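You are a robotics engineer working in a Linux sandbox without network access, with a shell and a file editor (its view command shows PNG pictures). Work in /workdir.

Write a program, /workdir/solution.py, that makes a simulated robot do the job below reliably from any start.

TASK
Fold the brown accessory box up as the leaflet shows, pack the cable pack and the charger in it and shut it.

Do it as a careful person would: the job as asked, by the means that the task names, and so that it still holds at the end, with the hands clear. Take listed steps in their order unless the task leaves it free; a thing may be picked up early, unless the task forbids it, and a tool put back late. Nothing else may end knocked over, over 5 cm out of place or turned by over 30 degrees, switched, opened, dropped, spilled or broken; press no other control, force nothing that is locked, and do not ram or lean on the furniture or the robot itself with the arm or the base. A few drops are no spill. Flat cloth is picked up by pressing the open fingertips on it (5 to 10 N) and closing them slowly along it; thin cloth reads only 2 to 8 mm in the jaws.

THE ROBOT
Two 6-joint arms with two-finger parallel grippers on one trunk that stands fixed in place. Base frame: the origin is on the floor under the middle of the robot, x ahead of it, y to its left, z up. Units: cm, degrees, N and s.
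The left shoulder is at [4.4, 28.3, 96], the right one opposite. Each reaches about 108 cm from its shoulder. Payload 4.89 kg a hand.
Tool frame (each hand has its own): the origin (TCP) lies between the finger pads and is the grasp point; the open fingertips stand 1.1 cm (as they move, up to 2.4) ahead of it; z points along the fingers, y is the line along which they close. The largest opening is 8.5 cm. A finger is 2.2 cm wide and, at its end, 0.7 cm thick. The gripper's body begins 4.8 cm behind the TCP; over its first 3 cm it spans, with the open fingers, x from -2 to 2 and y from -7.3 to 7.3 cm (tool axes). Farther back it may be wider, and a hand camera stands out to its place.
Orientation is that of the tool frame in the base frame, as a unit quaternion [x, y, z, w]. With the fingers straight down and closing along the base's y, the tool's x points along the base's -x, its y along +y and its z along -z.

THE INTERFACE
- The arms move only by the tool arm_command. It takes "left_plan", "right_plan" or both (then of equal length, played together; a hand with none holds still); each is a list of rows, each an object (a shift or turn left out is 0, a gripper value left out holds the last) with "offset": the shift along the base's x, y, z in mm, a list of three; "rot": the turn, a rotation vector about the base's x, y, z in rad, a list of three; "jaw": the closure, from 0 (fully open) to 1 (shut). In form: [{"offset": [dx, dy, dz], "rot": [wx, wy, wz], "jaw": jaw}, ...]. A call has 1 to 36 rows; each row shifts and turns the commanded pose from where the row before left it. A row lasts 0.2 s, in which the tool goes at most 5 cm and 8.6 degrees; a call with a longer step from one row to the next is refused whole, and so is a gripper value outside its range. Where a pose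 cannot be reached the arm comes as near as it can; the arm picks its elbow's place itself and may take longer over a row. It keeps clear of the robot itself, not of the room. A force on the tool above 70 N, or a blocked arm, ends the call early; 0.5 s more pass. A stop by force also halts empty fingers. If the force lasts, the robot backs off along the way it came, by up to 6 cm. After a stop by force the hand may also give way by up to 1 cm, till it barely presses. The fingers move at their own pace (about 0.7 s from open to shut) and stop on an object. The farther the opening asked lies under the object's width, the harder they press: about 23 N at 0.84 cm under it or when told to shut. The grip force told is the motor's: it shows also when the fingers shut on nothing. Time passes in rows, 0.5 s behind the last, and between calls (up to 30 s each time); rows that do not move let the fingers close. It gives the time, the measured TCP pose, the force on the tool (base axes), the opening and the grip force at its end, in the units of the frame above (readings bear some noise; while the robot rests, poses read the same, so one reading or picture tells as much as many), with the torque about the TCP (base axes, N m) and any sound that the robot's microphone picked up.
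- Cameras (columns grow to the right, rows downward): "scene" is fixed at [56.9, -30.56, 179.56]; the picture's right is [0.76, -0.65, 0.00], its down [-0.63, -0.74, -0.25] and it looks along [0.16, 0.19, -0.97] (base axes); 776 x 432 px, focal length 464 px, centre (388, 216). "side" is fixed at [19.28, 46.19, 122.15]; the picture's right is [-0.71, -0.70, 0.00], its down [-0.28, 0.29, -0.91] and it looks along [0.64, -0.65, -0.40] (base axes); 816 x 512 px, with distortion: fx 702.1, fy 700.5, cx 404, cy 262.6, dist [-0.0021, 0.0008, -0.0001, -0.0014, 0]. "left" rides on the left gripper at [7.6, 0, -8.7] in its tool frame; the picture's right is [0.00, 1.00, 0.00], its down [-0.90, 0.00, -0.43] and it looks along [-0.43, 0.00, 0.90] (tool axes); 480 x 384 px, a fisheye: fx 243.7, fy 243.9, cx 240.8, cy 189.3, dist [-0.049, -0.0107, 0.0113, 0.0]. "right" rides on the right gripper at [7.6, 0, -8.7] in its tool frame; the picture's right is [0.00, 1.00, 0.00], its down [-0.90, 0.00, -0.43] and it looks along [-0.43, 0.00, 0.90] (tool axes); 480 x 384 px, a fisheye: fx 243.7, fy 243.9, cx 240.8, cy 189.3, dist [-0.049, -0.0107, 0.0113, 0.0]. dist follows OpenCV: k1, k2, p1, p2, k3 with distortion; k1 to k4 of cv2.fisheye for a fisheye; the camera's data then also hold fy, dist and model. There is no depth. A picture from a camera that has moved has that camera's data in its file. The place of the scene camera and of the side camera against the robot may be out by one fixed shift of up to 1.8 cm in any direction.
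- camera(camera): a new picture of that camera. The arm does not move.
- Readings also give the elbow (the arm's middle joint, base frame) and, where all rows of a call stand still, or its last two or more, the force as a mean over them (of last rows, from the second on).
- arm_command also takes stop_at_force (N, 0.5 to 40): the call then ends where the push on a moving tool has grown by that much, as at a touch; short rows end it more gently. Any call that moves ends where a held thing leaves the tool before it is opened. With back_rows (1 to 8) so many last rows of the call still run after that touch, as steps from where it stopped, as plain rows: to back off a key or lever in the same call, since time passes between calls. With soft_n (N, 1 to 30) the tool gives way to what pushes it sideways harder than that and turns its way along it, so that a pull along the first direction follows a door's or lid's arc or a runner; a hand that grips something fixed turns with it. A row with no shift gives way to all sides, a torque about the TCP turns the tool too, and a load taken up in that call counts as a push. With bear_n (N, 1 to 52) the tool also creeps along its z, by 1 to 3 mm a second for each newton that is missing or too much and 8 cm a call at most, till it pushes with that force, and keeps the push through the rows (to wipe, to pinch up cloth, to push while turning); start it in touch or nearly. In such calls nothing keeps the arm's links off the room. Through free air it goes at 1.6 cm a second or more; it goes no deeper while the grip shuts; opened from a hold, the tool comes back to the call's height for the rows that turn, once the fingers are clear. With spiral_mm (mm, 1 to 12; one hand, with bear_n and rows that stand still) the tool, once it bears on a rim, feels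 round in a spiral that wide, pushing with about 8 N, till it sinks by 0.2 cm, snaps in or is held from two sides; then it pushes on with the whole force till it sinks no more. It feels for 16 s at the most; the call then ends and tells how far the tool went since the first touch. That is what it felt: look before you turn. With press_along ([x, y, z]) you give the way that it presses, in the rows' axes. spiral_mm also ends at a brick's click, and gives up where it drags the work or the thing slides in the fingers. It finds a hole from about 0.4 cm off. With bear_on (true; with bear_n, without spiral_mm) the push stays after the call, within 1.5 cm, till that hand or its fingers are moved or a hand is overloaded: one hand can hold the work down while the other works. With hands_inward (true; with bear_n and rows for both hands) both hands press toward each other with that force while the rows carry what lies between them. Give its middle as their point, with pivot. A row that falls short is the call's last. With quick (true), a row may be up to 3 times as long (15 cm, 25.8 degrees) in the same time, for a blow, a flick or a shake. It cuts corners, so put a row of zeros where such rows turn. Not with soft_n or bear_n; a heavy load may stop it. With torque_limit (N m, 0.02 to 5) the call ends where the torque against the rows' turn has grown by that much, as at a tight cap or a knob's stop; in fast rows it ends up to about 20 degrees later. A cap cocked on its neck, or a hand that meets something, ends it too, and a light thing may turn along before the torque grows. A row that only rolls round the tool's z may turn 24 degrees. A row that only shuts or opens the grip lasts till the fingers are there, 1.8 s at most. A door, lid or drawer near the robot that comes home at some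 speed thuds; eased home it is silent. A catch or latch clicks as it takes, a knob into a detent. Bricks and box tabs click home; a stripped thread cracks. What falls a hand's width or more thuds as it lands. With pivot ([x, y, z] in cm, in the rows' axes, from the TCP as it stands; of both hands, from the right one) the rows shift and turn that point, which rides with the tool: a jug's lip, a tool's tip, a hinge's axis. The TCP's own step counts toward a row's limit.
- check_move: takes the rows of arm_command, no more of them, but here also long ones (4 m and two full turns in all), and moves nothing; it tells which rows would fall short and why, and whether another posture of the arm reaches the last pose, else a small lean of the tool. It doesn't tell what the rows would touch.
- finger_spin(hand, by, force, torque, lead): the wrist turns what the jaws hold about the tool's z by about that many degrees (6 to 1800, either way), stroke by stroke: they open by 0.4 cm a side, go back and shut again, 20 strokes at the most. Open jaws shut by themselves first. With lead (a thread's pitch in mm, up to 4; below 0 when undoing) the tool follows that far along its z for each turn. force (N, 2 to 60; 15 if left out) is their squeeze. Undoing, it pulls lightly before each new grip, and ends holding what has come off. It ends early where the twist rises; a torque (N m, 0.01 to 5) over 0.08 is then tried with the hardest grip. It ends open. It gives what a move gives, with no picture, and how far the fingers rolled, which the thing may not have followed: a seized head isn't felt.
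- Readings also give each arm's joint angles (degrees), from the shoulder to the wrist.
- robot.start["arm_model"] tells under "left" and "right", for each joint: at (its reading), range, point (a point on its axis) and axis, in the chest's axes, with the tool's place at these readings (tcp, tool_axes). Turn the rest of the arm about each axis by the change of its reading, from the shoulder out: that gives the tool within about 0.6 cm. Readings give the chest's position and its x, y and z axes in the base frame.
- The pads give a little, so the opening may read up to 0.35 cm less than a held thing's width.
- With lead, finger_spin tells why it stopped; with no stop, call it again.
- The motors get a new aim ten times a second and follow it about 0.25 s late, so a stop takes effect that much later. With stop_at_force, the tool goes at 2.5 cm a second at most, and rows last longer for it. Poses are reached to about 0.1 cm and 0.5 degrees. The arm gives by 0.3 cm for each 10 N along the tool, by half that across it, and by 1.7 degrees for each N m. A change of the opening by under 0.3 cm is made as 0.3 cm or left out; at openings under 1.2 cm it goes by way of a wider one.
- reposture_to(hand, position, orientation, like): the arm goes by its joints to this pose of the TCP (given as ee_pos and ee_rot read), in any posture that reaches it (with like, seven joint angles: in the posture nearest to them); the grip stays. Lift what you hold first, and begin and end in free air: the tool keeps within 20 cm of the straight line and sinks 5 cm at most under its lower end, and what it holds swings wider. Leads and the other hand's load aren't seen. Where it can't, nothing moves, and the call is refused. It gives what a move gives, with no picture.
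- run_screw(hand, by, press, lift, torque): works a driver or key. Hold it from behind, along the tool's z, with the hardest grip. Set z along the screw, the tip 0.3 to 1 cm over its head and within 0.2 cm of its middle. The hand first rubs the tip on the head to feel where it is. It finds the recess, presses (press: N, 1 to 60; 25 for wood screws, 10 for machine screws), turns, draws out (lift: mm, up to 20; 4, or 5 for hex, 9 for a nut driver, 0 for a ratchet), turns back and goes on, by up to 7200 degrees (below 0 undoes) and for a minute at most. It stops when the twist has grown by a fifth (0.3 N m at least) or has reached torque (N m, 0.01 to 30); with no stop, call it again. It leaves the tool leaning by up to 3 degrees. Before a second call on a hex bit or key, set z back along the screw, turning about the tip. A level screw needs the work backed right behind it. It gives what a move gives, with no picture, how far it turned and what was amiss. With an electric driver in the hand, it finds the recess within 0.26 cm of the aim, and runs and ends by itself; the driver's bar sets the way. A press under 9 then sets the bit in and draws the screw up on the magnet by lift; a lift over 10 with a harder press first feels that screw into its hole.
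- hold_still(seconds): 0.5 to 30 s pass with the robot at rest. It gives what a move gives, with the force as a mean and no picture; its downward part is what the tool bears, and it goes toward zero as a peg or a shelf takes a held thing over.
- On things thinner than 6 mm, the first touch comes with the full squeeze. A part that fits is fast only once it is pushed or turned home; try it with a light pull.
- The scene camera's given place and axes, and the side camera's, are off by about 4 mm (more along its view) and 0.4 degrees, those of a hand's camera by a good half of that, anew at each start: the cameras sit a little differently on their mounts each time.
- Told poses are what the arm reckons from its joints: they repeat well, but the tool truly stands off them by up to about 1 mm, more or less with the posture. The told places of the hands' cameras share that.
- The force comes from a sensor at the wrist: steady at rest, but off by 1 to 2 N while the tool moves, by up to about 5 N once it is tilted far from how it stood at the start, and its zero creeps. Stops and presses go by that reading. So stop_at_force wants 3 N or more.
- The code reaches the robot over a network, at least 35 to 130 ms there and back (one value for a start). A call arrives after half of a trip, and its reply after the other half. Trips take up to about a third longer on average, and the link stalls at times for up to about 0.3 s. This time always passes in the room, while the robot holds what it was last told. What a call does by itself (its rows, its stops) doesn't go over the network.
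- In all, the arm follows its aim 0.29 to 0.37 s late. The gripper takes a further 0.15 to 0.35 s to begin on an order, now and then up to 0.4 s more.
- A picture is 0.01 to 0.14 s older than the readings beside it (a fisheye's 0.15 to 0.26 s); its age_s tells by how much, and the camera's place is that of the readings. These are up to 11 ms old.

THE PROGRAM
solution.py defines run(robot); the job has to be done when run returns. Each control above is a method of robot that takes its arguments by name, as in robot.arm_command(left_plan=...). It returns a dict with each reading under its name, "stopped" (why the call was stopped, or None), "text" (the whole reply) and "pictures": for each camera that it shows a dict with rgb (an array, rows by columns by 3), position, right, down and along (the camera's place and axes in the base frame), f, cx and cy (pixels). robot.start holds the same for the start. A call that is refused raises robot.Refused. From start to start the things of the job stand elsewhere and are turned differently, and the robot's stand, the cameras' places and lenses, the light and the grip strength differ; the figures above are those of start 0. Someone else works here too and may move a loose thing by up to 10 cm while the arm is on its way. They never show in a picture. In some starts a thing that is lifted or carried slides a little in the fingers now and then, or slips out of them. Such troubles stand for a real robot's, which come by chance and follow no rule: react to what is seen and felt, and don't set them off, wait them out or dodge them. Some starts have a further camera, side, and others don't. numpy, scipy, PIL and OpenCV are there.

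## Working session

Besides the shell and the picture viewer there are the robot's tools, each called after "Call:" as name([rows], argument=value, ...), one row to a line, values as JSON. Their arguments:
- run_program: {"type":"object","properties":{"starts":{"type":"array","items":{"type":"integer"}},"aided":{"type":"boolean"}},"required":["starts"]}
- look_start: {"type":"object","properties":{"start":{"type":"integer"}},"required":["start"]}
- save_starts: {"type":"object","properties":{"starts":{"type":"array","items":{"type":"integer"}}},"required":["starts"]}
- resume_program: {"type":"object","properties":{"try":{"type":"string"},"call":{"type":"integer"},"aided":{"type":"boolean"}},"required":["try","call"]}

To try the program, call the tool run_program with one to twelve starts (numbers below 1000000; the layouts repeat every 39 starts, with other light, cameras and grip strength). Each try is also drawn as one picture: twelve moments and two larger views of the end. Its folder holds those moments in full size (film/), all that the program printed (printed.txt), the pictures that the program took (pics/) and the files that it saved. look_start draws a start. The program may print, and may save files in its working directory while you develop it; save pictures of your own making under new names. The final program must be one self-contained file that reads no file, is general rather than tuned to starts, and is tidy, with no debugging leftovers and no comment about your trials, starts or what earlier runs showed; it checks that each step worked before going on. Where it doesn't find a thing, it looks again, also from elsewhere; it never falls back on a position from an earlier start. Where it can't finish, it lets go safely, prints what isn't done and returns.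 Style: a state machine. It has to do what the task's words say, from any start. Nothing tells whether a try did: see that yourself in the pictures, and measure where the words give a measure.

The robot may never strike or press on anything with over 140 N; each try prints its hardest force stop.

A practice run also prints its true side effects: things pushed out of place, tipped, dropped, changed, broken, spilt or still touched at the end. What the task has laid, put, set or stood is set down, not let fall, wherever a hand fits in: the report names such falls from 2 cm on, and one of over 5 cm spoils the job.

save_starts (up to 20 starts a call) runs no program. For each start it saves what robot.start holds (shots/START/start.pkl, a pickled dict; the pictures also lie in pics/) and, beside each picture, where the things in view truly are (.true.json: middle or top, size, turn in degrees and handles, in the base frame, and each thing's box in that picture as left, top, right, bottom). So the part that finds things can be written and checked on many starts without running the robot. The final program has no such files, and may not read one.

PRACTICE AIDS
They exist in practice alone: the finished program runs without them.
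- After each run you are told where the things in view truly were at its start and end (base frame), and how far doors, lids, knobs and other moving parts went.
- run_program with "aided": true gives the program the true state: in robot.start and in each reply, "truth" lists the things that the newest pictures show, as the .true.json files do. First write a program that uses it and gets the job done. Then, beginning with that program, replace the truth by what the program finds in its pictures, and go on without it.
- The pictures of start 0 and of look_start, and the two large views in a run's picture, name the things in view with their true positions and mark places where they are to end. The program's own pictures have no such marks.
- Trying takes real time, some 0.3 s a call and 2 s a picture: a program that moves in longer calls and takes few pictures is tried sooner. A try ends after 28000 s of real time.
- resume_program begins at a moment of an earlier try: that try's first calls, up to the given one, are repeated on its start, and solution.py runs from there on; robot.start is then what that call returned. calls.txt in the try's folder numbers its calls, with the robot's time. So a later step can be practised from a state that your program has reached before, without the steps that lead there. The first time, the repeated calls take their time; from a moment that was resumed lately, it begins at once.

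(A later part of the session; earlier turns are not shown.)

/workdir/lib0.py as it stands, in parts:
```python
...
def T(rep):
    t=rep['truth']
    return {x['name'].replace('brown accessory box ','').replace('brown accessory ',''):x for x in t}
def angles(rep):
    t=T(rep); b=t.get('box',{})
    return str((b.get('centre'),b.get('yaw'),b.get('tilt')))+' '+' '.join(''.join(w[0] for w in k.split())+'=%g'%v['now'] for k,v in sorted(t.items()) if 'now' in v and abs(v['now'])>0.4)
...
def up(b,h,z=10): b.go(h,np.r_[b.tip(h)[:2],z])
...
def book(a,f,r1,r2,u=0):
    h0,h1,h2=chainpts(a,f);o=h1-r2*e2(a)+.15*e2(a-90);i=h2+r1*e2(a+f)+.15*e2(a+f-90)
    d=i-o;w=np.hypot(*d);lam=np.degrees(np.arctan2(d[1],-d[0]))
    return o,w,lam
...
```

View /workdir/v/a.png

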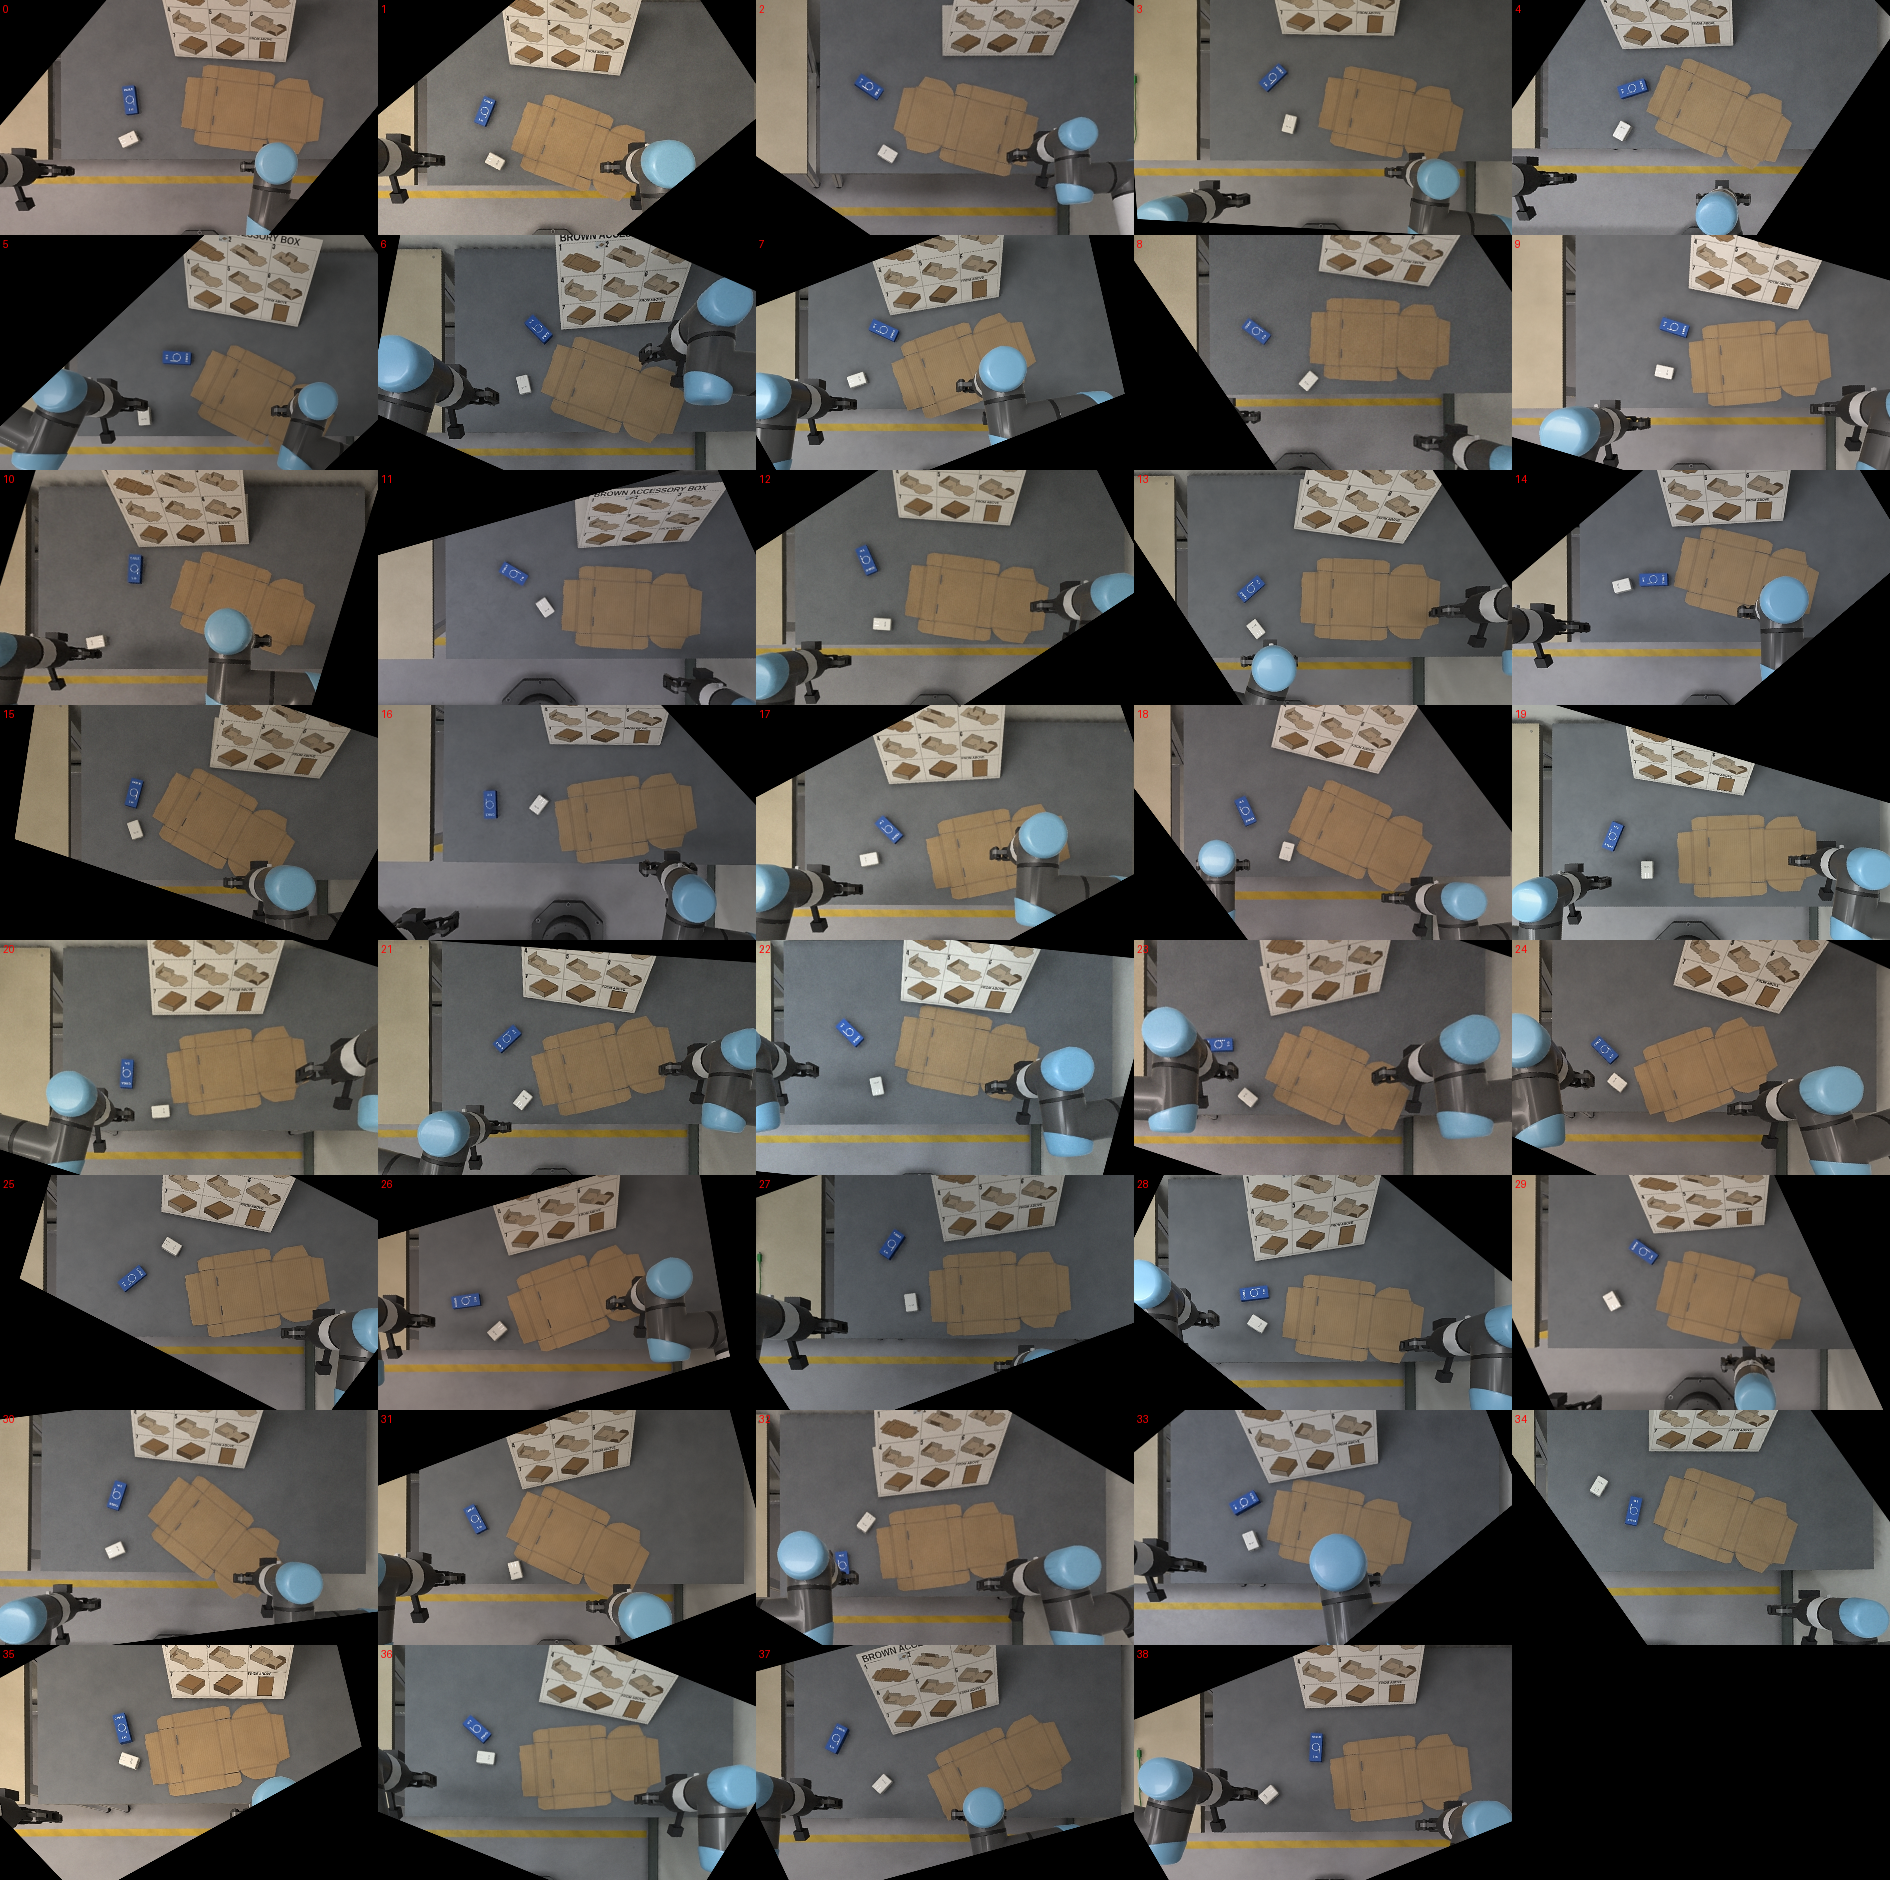

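```bash
mkdir -p /workdir/src && cd /workdir/src && cat > a_geo.py <<'E'
"""Folds the brown accessory box, packs the cable pack and the charger and shuts the lid.

Lengths are in cm, angles in degrees, forces in N. The box frame has its origin on the table under
the middle of the box's floor, v toward the front wall, u across the box and z up.
"""
from collections import Counter, namedtuple
from dataclasses import dataclass, field, replace

import cv2
import numpy as np
from scipy import ndimage
from scipy.spatial.transform import Rotation

LEFT, RIGHT = HANDS = ("left", "right")
SIGN = {LEFT: 1, RIGHT: -1}
TABLE_Z = 74.0
UP = np.array([0.0, 0.0, 1.0])


class Fault(Exception):
    """A step did not go as planned and may be tried again."""


class GiveUp(Exception):
    """The job cannot be finished."""


# ---------------------------------------------------------------------------------- geometry

def sind(angle):
    return np.sin(np.radians(angle))


def cosd(angle):
    return np.cos(np.radians(angle))


def bearing(vector):
    return np.degrees(np.arctan2(vector[1], vector[0]))


def wrapped(angle, period=360):
    return (angle + period / 2) % period - period / 2


def rx(angle):
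    return Rotation.from_rotvec([np.radians(angle), 0, 0])


def ry(angle):
    return Rotation.from_rotvec([0, np.radians(angle), 0])


def rz(angle):
    return Rotation.from_rotvec([0, 0, np.radians(angle)])


def slope(angle):
    """The direction in the box's v-z plane that lies this far above +v."""
    return np.array([0.0, cosd(angle), sind(angle)])


def mirrored(half):
    return half + [(-u, v) for u, v in reversed(half)]


@dataclass
class Frame:
    """A place and a turn on the table."""
    x: float = 0.0
    y: float = 0.0
    yaw: float = 0.0

    @property
    def origin(self):
        return np.array([self.x, self.y, TABLE_Z])

    def to_base(self, points):
        return self.origin + rz(self.yaw).apply(np.array(points, float))

    def from_base(self, points):
        return rz(-self.yaw).apply(points - self.origin)

    def distance(self, other):
        return np.hypot(self.x - other.x, self.y - other.y)


CARD = 0.3
WALL_HEIGHT = 5.62
BLANK_MIDDLE = (0.0, -6.85, 0.0)
Panel = namedtuple("Panel", "parent hinge outward outline")
SIDE = {1: "far side", -1: "near side"}
WING = {1: "far wing", -1: "near wing"}
EAR = {(1, 1): "far front ear", (-1, 1): "near front ear",
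       (1, -1): "far back ear", (-1, -1): "near back ear"}


def cut_panels():
    """The panels of the blank as it lies flat, each after the one that it hangs on."""
    panels = {"floor": Panel(None, None, None, mirrored([(10.15, -8.15), (10.15, 8.15)]))}
    for name, parent, half in (
            ("front", "floor", [(10.25, 8.15), (10.25, 13.47)]),
            ("top", "front", [(10.25, 13.47), (10.25, 14.13)]),
            ("inner", "top", [(9.85, 14.13), (9.6, 19.25)]),
            ("back", "floor", [(10.15, -8.15), (10.15, -13.45)]),
            ("lid", "back", [(9.7, -13.45), (9.7, -28.76)]),
            ("flap", "lid", [(9.2, -28.76), (8.1, -33.3)])):
        v = half[0][1]
        panels[name] = Panel(parent, (0, v), (0, np.sign(v)), mirrored(half))
    side = [(10.15, -7.81), (15.47, -7.81), (15.47, 7.81), (10.15, 7.81)]
    ear = [(10.5, 7.81), (15.3, 7.81), (15.3, 11.7), (14.3, 13.8), (10.5, 13.8)]
    wing = [(9.7, -14.25), (10.95, -14.65), (12.2, -15.7), (13.2, -17.3), (14.25, -19.2),
            (14.25, -26.5), (9.7, -28.2)]
    for s in (1, -1):
        panels[SIDE[s]] = Panel("floor", (s * 10.15, 0), (s, 0), [(s * u, v) for u, v in side])
        panels[WING[s]] = Panel("lid", (s * 9.7, 0), (s, 0), [(s * u, v) for u, v in wing])
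        for t in (1, -1):
            panels[EAR[s, t]] = Panel(SIDE[s], (0, t * 7.81), (0, t), [(s * u, t * v) for u, v in ear])
    return panels


PANELS = cut_panels()


def folded(name, points, angles):
    """Where points of a flat panel (z = 0 on its outer face) come to lie at these crease angles."""
    points = np.array(points, float)
    while name != "floor":
        panel = PANELS[name]
        angle = angles.get(name, 0.0)
        if angle:
            hinge, outward = np.array([*panel.hinge, CARD / 2]), np.array([*panel.outward, 0.0])
            out, high = ((points - hinge) @ outward)[..., None], ((points - hinge) @ UP)[..., None]
            cos, sin = cosd(angle) - 1, sind(angle)
            points = points + (out * cos - high * sin) * outward + (out * sin + high * cos) * UP
        name = panel.parent
    return points


def prism(outline, low, high):
    return np.array([(u, v, z) for z in (low, high) for u, v in outline], float)


@dataclass
class Box(Frame):
    angles: dict = field(default_factory=lambda: dict.fromkeys(PANELS, 0.0))
    colour = "brown"

    def solid(self, name):
        return self.to_base(folded(name, prism(PANELS[name].outline, 0, CARD), self.angles))

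    def solids(self):
        return [self.solid(name) for name in PANELS]

    def bent(self, angles):
        return replace(self, angles={**self.angles, **angles})


@dataclass
class Item(Frame):
    """A thing to pack; its length lies along its yaw."""
    name: str = ""
    colour: str = ""
    size: tuple = ()
    foot: float = 0.0

    def solids(self):
        length, width, height = self.size
        outline = mirrored([(length / 2, -width / 2), (length / 2, width / 2)])
        return [self.to_base(prism(outline, self.foot, self.foot + height))]


ITEMS = (Item(name="cable pack", colour="blue", size=(10.5, 4.5, 2.0)),
         Item(name="charger", colour="white", size=(6.6, 4.4, 2.3)))
PACKED = {"cable pack": (-2.6, -0.4, 90), "charger": (4.2, -0.3, 180)}


E
cat > b_arms.py <<'E'
# -------------------------------------------------------------------------------------- arms

# Points on the shut fingers, in the tool frame: the tip's middle and its two long edges.
TIP = np.array([0.0, 0.0, 2.4])
TOE = np.array([-1.1, 0.0, 2.4])
HEEL = np.array([1.1, 0.0, 2.4])
WIDE_OPEN = 8.5
STRETCH_LIMIT = 79.5
ROW_TIME = 0.2
CLEAR_HEIGHT = 10.0
Aim = namedtuple("Aim", "tip rotation opening")


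def tip_length(opening):
    """How far the fingertips stand ahead of the TCP."""
    return np.sqrt(5.75 ** 2 - (3.7 - (WIDE_OPEN - opening) / 2) ** 2) - 3.33


def tool(azimuth, lean=0.0):
    """Fingers down, the camera toward this azimuth, the wrist leaning toward +v."""
    return rx(-lean) * rz(azimuth - 180) * ry(180)


def attitude(rotation):
    """A tool rotation as its tilt (a level rotation vector) and its camera's azimuth."""
    axis = np.cross(-UP, rotation.apply(UP))
    size = np.linalg.norm(axis)
    tilt = axis * np.arcsin(min(size, 1.0)) / max(size, 1e-9)
    level = Rotation.from_rotvec(-tilt) * rotation
    return np.array([*np.degrees(tilt[:2]), bearing(level.apply([1.0, 0, 0])) % 360])


def from_attitude(values):
    return Rotation.from_rotvec(np.radians([values[0], values[1], 0])) * tool(values[2])


def shoulder(hand):
    return np.array([6.0, SIGN[hand] * 42.0, 96.0])


def arm_joints(hand, tip, rotation):
    """A point on each joint's axis, with that axis, and how far the arm is stretched."""
    along, base, offset = rotation.apply(UP), shoulder(hand), -SIGN[hand] * 13.4
    wrist = tip - 26.6 * along
    turn = bearing(wrist - base) - np.degrees(np.arcsin(offset / np.hypot(*(wrist - base)[:2])))
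    ahead, across = rz(turn).as_matrix().T[:2]
    link = np.cross(along, across)
    link /= np.linalg.norm(link)
    forearm_end = wrist - 10 * link - offset * across
    span = forearm_end - base
    stretch = np.linalg.norm(span)
    bend = np.arccos(min(1.0, (42.5 ** 2 + stretch ** 2 - 39.2 ** 2) / (2 * 42.5 * stretch)))
    rise = np.arctan2(span[2], span @ ahead) + bend
    elbow = base + 42.5 * (np.cos(rise) * ahead + np.sin(rise) * UP)
    return [(base, UP), (base, across), (elbow, across)], stretch


def in_reach(hand, tip, rotation):
    return arm_joints(hand, tip, rotation)[1] <= STRETCH_LIMIT


def aim(hand, frame, at, rotation, point=TIP, force=(0, 0, 0), opening=None):
    """Sets a point of the fingers at a place in a frame, so deep that it pushes with this force.

    Where the arm would not reach, the wrist leans toward the shoulder."""
    turn, target = rz(frame.yaw), frame.to_base(at)
    hinge = np.cross(UP, shoulder(hand) - target)
    for lean in range(21):
        leaning = Rotation.from_rotvec(hinge / np.linalg.norm(hinge) * np.radians(lean)) * turn * rotation
        tip = target + leaning.apply(TIP - point)
        joints, stretch = arm_joints(hand, tip, leaning)
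        if stretch <= STRETCH_LIMIT:
            levers = np.array([np.cross(axis, tip - place) for place, axis in joints])
            compliance = levers.T @ np.diag([2.2e-6, 2.9e-6, 2.0e-6]) @ levers + 0.0316 * np.eye(3)
            return Aim(tip + compliance @ turn.apply(np.array(force, float)), leaning, opening)
    raise Fault(f"a place is out of the {hand} hand's reach")


class Arms:
    """Turns aims into rows and keeps track of what the hands were last told."""

    def __init__(self, robot):
        self.robot = robot
        self.reading = robot.start
        self.told = {}
        self.clicks = 0
        self.resync()

    def measured(self, hand):
        rotation = Rotation.from_quat(self.reading[f"{hand}_ee_rot"])
        return Aim(np.array(self.reading[f"{hand}_ee_pos"]) + rotation.apply(TIP), rotation, None)

    def force(self, hand):
        return np.array(self.reading[f"{hand}_ft_force"])

    def opening(self, hand):
        return self.reading[f"{hand}_grip_width"]

    def resync(self):
        self.told = {hand: self.measured(hand) for hand in HANDS}

    def wait(self, seconds):
        self.reading = self.robot.hold_still(seconds=seconds)

    def samples(self, paths, speed):
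        """The aims of the hands at the end of each row."""
        last, samples = dict(self.told), []
        for index in range(max(map(len, paths.values()))):
            goals = {hand: path[min(index, len(path) - 1)] for hand, path in paths.items()}
            legs, count = {}, 1
            for hand, goal in goals.items():
                begin = attitude(last[hand].rotation)
                shift, turn = goal.tip - last[hand].tip, attitude(goal.rotation) - begin
                legs[hand] = (last[hand].tip, shift, begin, turn)
                count = max(count, int(np.ceil(np.linalg.norm(shift) / (speed * ROW_TIME))),
                            int(np.ceil(np.linalg.norm(turn) / np.clip(3 * speed, 4, 7.5))))
            for part in np.arange(1, count + 1) / count:
                samples.append({hand: Aim(tip + part * shift, from_attitude(begin + part * turn), goals[hand].opening)
                                for hand, (tip, shift, begin, turn) in legs.items()})
            last.update(goals)
        return samples

    def send(self, samples, guard):
        """Plays one call; returns why it ended early, or None."""
        arguments = {f"{hand}_plan": [] for hand in samples[0]}
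        for sample in samples:
            for hand, goal in sample.items():
                last = self.told[hand]
                shift = goal.tip - goal.rotation.apply(TIP) - last.tip + last.rotation.apply(TIP)
                row = {"offset": (10 * shift).tolist(),
                       "rot": (goal.rotation * last.rotation.inv()).as_rotvec().tolist()}
                if goal.opening is not None:
                    row["jaw"] = float(np.clip(1 - goal.opening / WIDE_OPEN, 0, 1))
                arguments[f"{hand}_plan"].append(row)
                self.told[hand] = goal._replace(opening=None)
        if guard:
            arguments["stop_at_force"] = guard
        self.reading = self.robot.arm_command(**arguments)
        text = self.reading["text"]
        self.clicks += sum(line.count("click") for line in text.splitlines() if line.startswith("heard"))
        strayed = any(np.linalg.norm(self.measured(hand).tip - self.told[hand].tip) > 3 for hand in samples[0])
        stop = self.reading["stopped"] or ("the arm fell short" if strayed or "out of reach" in text else None)
        if stop:
            self.resync()
        return stop

    def attempt(self, paths, speed=20.0, guard=None, rest=0):
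        """Moves the hands along their paths; returns why that ended early, or None."""
        idle = {hand: [self.told[hand]] for hand in HANDS if hand not in paths}
        samples = self.samples(paths, speed)
        samples += samples[-1:] * rest
        for first in range(0, len(samples), 36):
            stop = self.send(samples[first:first + 36], guard)
            if stop:
                # A stop also ends the push of a hand that holds the box down.
                if any(np.linalg.norm(path[0].tip - self.told[hand].tip) > 0.3 for hand, path in idle.items()):
                    self.send(self.samples(idle, 10.0), None)
                return stop
        return None

    def together(self, paths, **options):
        stop = self.attempt(paths, **options)
        if stop:
            raise Fault(stop)

    def move(self, hand, *path, **options):
        self.together({hand: path}, **options)

    def shifted(self, hand, shift):
        return self.told[hand]._replace(tip=self.told[hand].tip + shift)

    def at_height(self, hand, height):
        return self.shifted(hand, UP * (TABLE_Z + height - self.told[hand].tip[2]))

    def grip(self, hand, opening):
        self.move(hand, self.told[hand]._replace(opening=opening), rest=2)

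    def route(self, hand, goal, height=CLEAR_HEIGHT):
        """A path that rises, crosses at a safe height and ends above the goal, or at it if it is higher."""
        above = goal._replace(tip=np.array([*goal.tip[:2], max(goal.tip[2], TABLE_Z + height)]))
        low = self.told[hand].tip[2] < TABLE_Z + height - 0.5
        return [self.at_height(hand, height), above] if low else [above]

    def travel(self, hand, goal, height=CLEAR_HEIGHT):
        self.move(hand, *self.route(hand, goal, height))

    def lower(self, hand, goal, guarded_from):
        """Comes down on the goal from above, feeling its way below the given height."""
        brink = goal._replace(tip=np.array([*goal.tip[:2], TABLE_Z + guarded_from]))
        self.move(hand, brink, speed=10)
        self.move(hand, goal, speed=2.5, guard=6)


E
cat > d_moves.py <<'E'
# ----------------------------------------------------------------------------------- folding

HOLD_FORCE = 34.0
CREASE_TIME = 5.0


class Flap:
    """A panel that lies flat and that one hand lifts by its free edge and pushes over.

    Its frame has x from that edge toward the crease."""

    def __init__(self, arms, hand, frame, hinge, azimuth, length):
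        self.arms, self.hand, self.length = arms, hand, length
        self.frame = Frame(*frame.to_base([*hinge, 0])[:2], frame.yaw + azimuth)
        self.flip = rz(180 if abs(wrapped(self.frame.yaw)) > 135 else 0)

    def touch(self, angle, radius, point=TOE, tilt=rz(0), force=(0, 0, 0), opening=None):
        """Sets a point of the fingers on the panel's outer face as it stands at this angle."""
        at = (-radius * cosd(angle) - CARD / 2 * sind(angle), point[1],
              CARD / 2 + radius * sind(angle) - CARD / 2 * cosd(angle))
        return aim(self.hand, self.frame, at, tilt * tool(180) * self.flip,
                   self.flip.apply(np.array(point, float)), force, opening)

    def beside(self):
        return self.touch(0, self.length + 0.7, (-1.1, -1.7, 2.4), rz(3), opening=2.0)

    def lift(self, push, speed):
        """Raises the panel to 40 degrees.

        One fingertip pushes on the cut edge and draws it up a little by friction; the hand then
        rolls so that the other one takes over lower down."""
        first, second, edge = (-1.1, -1.7, 2.4), (-1.1, 1.7, 2.0), self.length
        start = np.degrees(0.55 / edge)
        beside = self.beside()
        self.arms.travel(self.hand, beside)
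        self.arms.move(self.hand, beside._replace(tip=beside.tip + UP), speed=12)
        self.arms.move(self.hand, beside, speed=3)
        path = [self.touch(0, edge, first, rz(3))]
        path += [self.touch(0, edge, first, rz(3), (10, 0, -1))] * 2
        path += [self.touch(start / 2, edge, first, rx(-4) * rz(3), (push, 0, 0.5)),
                 self.touch(start, edge, first, rx(-8) * rz(3), (push, 0, 1)),
                 self.touch(start, edge, first, rx(-8), (push, 0, 1))]
        path += [self.touch(angle, edge, second, rz(-3) * rx(-8), (push - 1, 0, 0.5))
                 for angle in (start, 10, 14, 18, 24, 30, 40)]
        self.arms.move(self.hand, *path, speed=speed)

    def push(self, angle, force):
        tilt = ry(np.interp(angle, [150, 180], [0, 5]))
        return self.touch(angle, self.length - 1.2, TOE, tilt, force * np.array([sind(angle), 0, cosd(angle)]))

    def crease(self, top, force, seconds):
        """Lifts the panel, bends it over to the top angle, keeps it there and lets it spring back."""
        self.lift(10, 20)
        path = [self.touch(50, self.length, (-1.1, 1.7, 2.0), rz(-3) * rx(-8), (9, 0, -2))]
        path += [self.touch(angle, self.length, TOE - depth * UP, force=(push, 0, -2))
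                 for angle, depth, push in ((58, 0.3, 8), (66, 0.6, 7), (74, 0.9, 6), (82, 1.2, 5))]
        self.arms.move(self.hand, *path, *self.sweep(90, top, force), rest=2)
        self.let_back(top, seconds)

    def crease_again(self, now, top, force, seconds):
        """Bends a panel that already stands over once more."""
        outside = self.touch(12, self.length + 0.8, opening=2.0)
        self.arms.travel(self.hand, outside)
        self.arms.lower(self.hand, outside, 6.5)
        self.arms.move(self.hand, *self.sweep(min(now, 80), top, force), speed=6, rest=2)
        self.let_back(top, seconds)

    def sweep(self, begin, end, force):
        return [self.push(angle, force) for angle in np.linspace(begin, end, int(abs(end - begin) / 8) + 2)]

    def let_back(self, top, seconds):
        if seconds:
            self.arms.wait(seconds)
        path = self.sweep(top, 85, 0) + [self.touch(50, self.length + 0.8)]
        self.arms.move(self.hand, *path, path[-1]._replace(tip=path[-1].tip + 6 * UP))


class Folder:
    """The two-handed moves on the box. Each takes the box's frame as it was last seen."""

    def __init__(self, arms):
        self.arms = arms

    def hold(self, hand, frame, at, other_goal, lean=25):
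        """Presses the box down with one hand, leaning away from the other, which gets ready meanwhile."""
        other = LEFT if hand == RIGHT else RIGHT
        rotation = tool(180 - 90 * SIGN[hand], SIGN[hand] * lean)
        above = aim(hand, frame, np.add(at, UP), rotation, HEEL, opening=0.0)
        self.arms.together({hand: self.arms.route(hand, above), other: self.arms.route(other, other_goal)})
        self.arms.move(hand, above, speed=10)
        self.arms.move(hand, aim(hand, frame, at, rotation, HEEL),
                       aim(hand, frame, at, rotation, HEEL, -HOLD_FORCE * UP), speed=3)
        if not 0.5 * HOLD_FORCE < self.arms.force(hand)[2] < 1.6 * HOLD_FORCE:
            raise Fault("the holding hand does not bear on the box as it should")

    def drag(self, hand, box, side, stations):
        """Pinches a standing side and slides the box through the given frames."""
        ends = (box.yaw, stations[-1].yaw)
        azimuth = min((-270, -90, 90, 270, 450), key=lambda a: max(abs(a + yaw - 180 + 20 * SIGN[hand]) for yaw in ends))
        at = np.array([side * 10.15, 0, 2.2])
        around = aim(hand, box, at, tool(azimuth), opening=4.0)
        self.arms.travel(hand, around)
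        self.arms.lower(hand, around, 6.5)
        self.arms.grip(hand, 0.0)
        self.arms.move(hand, *[aim(hand, frame, at + 0.15 * UP, tool(azimuth)) for frame in [box] + stations],
                       aim(hand, stations[-1], at, tool(azimuth)), speed=6)
        self.arms.grip(hand, 3.5)

    def ear_aim(self, hand, box, side, end, angle):
        """The shut fingers against the outer face of an ear that is bent by this angle."""
        radius, stand_off = 4.2, CARD / 2 + 1.1 * abs(sind(angle)) + 1.3 * abs(cosd(angle))
        at = (side * (10.15 - radius * sind(angle) + stand_off * cosd(angle)),
              end * (7.81 + radius * cosd(angle) + stand_off * sind(angle)), 2.2)
        return aim(hand, box, at, tool(180 - 90 * end), opening=0.0)

    def crease_ear(self, hand, box, side, end, top):
        begin = max(box.angles[EAR[side, end]] - 30, -65)
        path = [self.ear_aim(hand, box, side, end, angle) for angle in np.linspace(begin, top, 20)]
        back = [self.ear_aim(hand, box, side, end, angle) for angle in np.linspace(top, 65, 8)]
        self.arms.travel(hand, path[0], 8.5)
        self.arms.lower(hand, path[0], 6.2)
        self.arms.move(hand, *path, speed=8, rest=1)
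        self.arms.wait(CREASE_TIME)
        self.arms.move(hand, *back, back[-1]._replace(tip=back[-1].tip + 6.3 * UP))

    def square_side(self, box, side):
        """Pushes a side that leans outward upright."""
        outside = aim(LEFT, box, (side * 13.5, 4, 4), tool(90), opening=0.0)
        self.arms.travel(LEFT, outside, 8.5)
        self.arms.lower(LEFT, outside, 6.2)
        flank = np.array([0, side * 1.3, 1.0])
        self.arms.move(LEFT, aim(LEFT, box, (side * 10.2, 4, 5.4), tool(90), flank * [1, -1, 1], (-side * 6, 0, 0)),
                       speed=2, rest=4)
        self.arms.move(LEFT, outside, speed=5)

    def front_flap(self, box):
        return Flap(self.arms, LEFT, box, (0, 8.15), 270, 11.1)

    @staticmethod
    def inner_wall(front, roll, radius):
        """A point on the inner wall's outer face; roll is the bend of both creases of the wall top."""
        top = np.interp(roll, [0, 70, 120, 180], [0, 60, 62, 85])
        return folded("inner", (0, 14.13 + radius, 0), {"front": front, "top": top, "inner": roll - top})

    def crease_front(self, box):
        """Raises the front wall against the ears and bends the inner wall in over them."""
        def over(front, roll, force, lean):
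            point = TIP + [np.interp(front + roll + lean, [172, 188], [-1.1, 1.1]), 0, 0]
            return aim(LEFT, box, self.inner_wall(front, roll, 3.8), tool(90, lean), point,
                       force * slope(front + roll + 90))

        flap = self.front_flap(box)
        flap.lift(8, 4)
        path = [flap.touch(angle, flap.length, TOE - depth * UP, ry(-lean), (3, 0, 0))
                for angle, depth, lean in ((50, 0.6, 15), (60, 1.2, 25), (70, 1.5, 25))]
        self.arms.move(LEFT, *path, *[over(front, 8, 2, 15) for front in (75, 83, 90)], speed=3.5)
        self.arms.move(LEFT, *[over(91, roll, 6, np.interp(roll, [20, 70], [15, 0])) for roll in range(30, 141, 10)],
                       speed=2.5)
        self.arms.wait(CREASE_TIME)
        self.arms.move(LEFT, aim(LEFT, box, (0, 3, 7), tool(90)), aim(LEFT, box, (0, 5, 11), tool(90)), speed=4)

    def roll_front(self, box):
        """Takes the creased wall between the open fingers and closes it over the ears like a book."""
        def straddle(at, opening, lean, force=(0, 0, 0)):
            return aim(LEFT, box, at, tool(180, lean), np.array([0, opening / 2, tip_length(opening)]), force, opening)

        def wall(front):
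            return folded("front", (0, 11.97, 0), {"front": front})

        def close(goal, speed, rest):
            # The wall gives way between the pads, which the robot may take for a lost grip.
            if self.arms.attempt({LEFT: [goal]}, speed=speed, rest=rest):
                self.arms.move(LEFT, goal, speed=speed, rest=rest)

        self.arms.move(LEFT, aim(LEFT, box, (0, 10, 14), tool(180), opening=8.4),
                       straddle((0, 15.3, 9), 8.4, 30))
        self.arms.move(LEFT, straddle((0, 13.8, 2.6), 8.4, 30), speed=10)
        self.arms.move(LEFT, straddle((0, 11.2, 2.7), 8.4, 30),
                       *[straddle(wall(front), 8.4, lean, (0, -5, 0)) for front, lean in ((60, 30), (75, 30), (90, 35))],
                       speed=2.5)
        for opening in (7.4, 6.4, 5.5, 4.8):
            close(straddle(wall(90), opening, 35, (0, -5, 0)), 0.5, 1)
        for roll, radius, lean in ((95, 3.9, 20), (110, 4.1, 12), (125, 4.2, 6), (140, 4.3, 0),
                                   (150, 4.4, -3), (160, 4.5, -5)):
            inner = np.array([0, 7.5, 5.47]) + radius * slope(90 + roll) + CARD / 2 * slope(roll)
            opening = (8.3 - inner[1]) / cosd(lean)
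            outer = inner + opening * slope(-lean)
            close(straddle(outer, opening, lean, -2 * sind(roll) * UP), 1.5, 2)
        for opening, lean in ((2.1, -4), (1.6, -2), (1.2, 0), (0.9, 0)):
            close(straddle(outer, opening, lean), 0.5, 2)
        close(self.arms.told[LEFT]._replace(opening=0.0), 1, 5)
        thickness = self.arms.opening(LEFT)
        self.arms.grip(LEFT, 3.0)
        if not 0.6 < thickness < 1.5:
            raise Fault("the inner wall did not close on the ears")

    def press_tabs(self, box):
        """Presses on the wall top till the tabs click into their slots."""
        at = np.array([0, 7.8, WALL_HEIGHT])
        above = aim(LEFT, box, at + 1.5 * UP, tool(180), opening=0.0)
        self.arms.travel(LEFT, above, 8.5)
        self.arms.move(LEFT, above, rest=2)
        self.arms.move(LEFT, aim(LEFT, box, at, tool(180), force=-28 * UP), speed=2, rest=5)

    def lid_aim(self, box, angle, radius, lean):
        """The right fingers' toe at this angle and distance from the back wall's foot."""
        at = np.array([0, -8.15, CARD / 2]) + radius * slope(180 - angle)
        return aim(RIGHT, box, at, tool(270, -lean), TOE, opening=2.0)

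    def loosen_lid(self, box):
        """Swings the flat lid up by its flap, so that it stays far enough off the table to get under it."""
        self.arms.travel(RIGHT, self.lid_aim(box, 5, 26, 35))
        self.arms.move(RIGHT, self.lid_aim(box, 4.5, 26, 35), speed=10)
        self.arms.move(RIGHT, *[self.lid_aim(box, angle, 20.9, 35) for angle in np.linspace(5, 95, 14)], speed=7)
        self.arms.wait(2.0)
        self.arms.move(RIGHT, *[self.lid_aim(box, angle, radius, 35)
                                for angle, radius in ((85, 20.9), (75, 20.9), (65, 21), (60, 22), (58, 27))], speed=8)

    def push_lid(self, box, lid, force, back=90, radius=5.5):
        at = folded("lid", (0, -13.45 - radius, 0), {"back": back, "lid": lid})
        return aim(RIGHT, box, at, tool(270, -np.clip(150 - back - lid, 0, 36)), TOE, force * slope(90 - back - lid))

    def raise_lid(self, box):
        """Gets under the lid, stands the back wall up and brings the lid half way down."""
        self.arms.move(RIGHT, *[self.lid_aim(box, angle, 27, 40) for angle in (45, 28, 10)])
        self.arms.move(RIGHT, *[self.lid_aim(box, angle, 18.5, np.interp(angle, [35, 65], [40, 36]))
                                for angle in np.linspace(11, 88, 9)], speed=8)
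        self.arms.move(RIGHT, self.push_lid(box, 15, 3, back=78), self.push_lid(box, 12, 4),
                       *[self.push_lid(box, lid, 4) for lid in (25, 38, 50)], speed=4)

    def tuck_lid(self, box):
        """The left hand bends the flap in behind the front wall while the right brings the lid down."""
        def tuck(lid, flap, force):
            at = folded("flap", (0, -31.3, 0), {"back": 90, "lid": lid, "flap": flap})
            return aim(LEFT, box, at, tool(90, 22), TOE, force * slope(190))

        self.arms.move(LEFT, self.arms.at_height(LEFT, 7.3), speed=6)
        self.arms.move(LEFT, aim(LEFT, box, (0, 15, 9), tool(90, 42)), aim(LEFT, box, (0, 14, 18), tool(90, 22)),
                       tuck(40, 60, 0))
        self.arms.move(LEFT, tuck(45, 60, 0), tuck(50, 62, 0), speed=3)
        steps = ((53, 72, 1), (56, 84, 2), (59, 95, 3), (63, 104, 4), (68, 104, 4), (73, 103, 4), (78, 100, 4))
        self.arms.together({LEFT: [tuck(*step) for step in steps],
                            RIGHT: [self.push_lid(box, lid + 1, 4) for lid, _, _ in steps]}, speed=2, guard=20)
        aside = self.arms.shifted(LEFT, rz(box.yaw).apply([0, 2.0, 0.3]))
        self.arms.together({LEFT: [aside], RIGHT: [self.push_lid(box, 82, 6)]}, speed=2, guard=20)
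        self.arms.move(RIGHT, self.push_lid(box, 86, 6), self.push_lid(box, 90, 8), speed=1, guard=30)
        self.arms.wait(CREASE_TIME)


E
```

```text
(no output)
```

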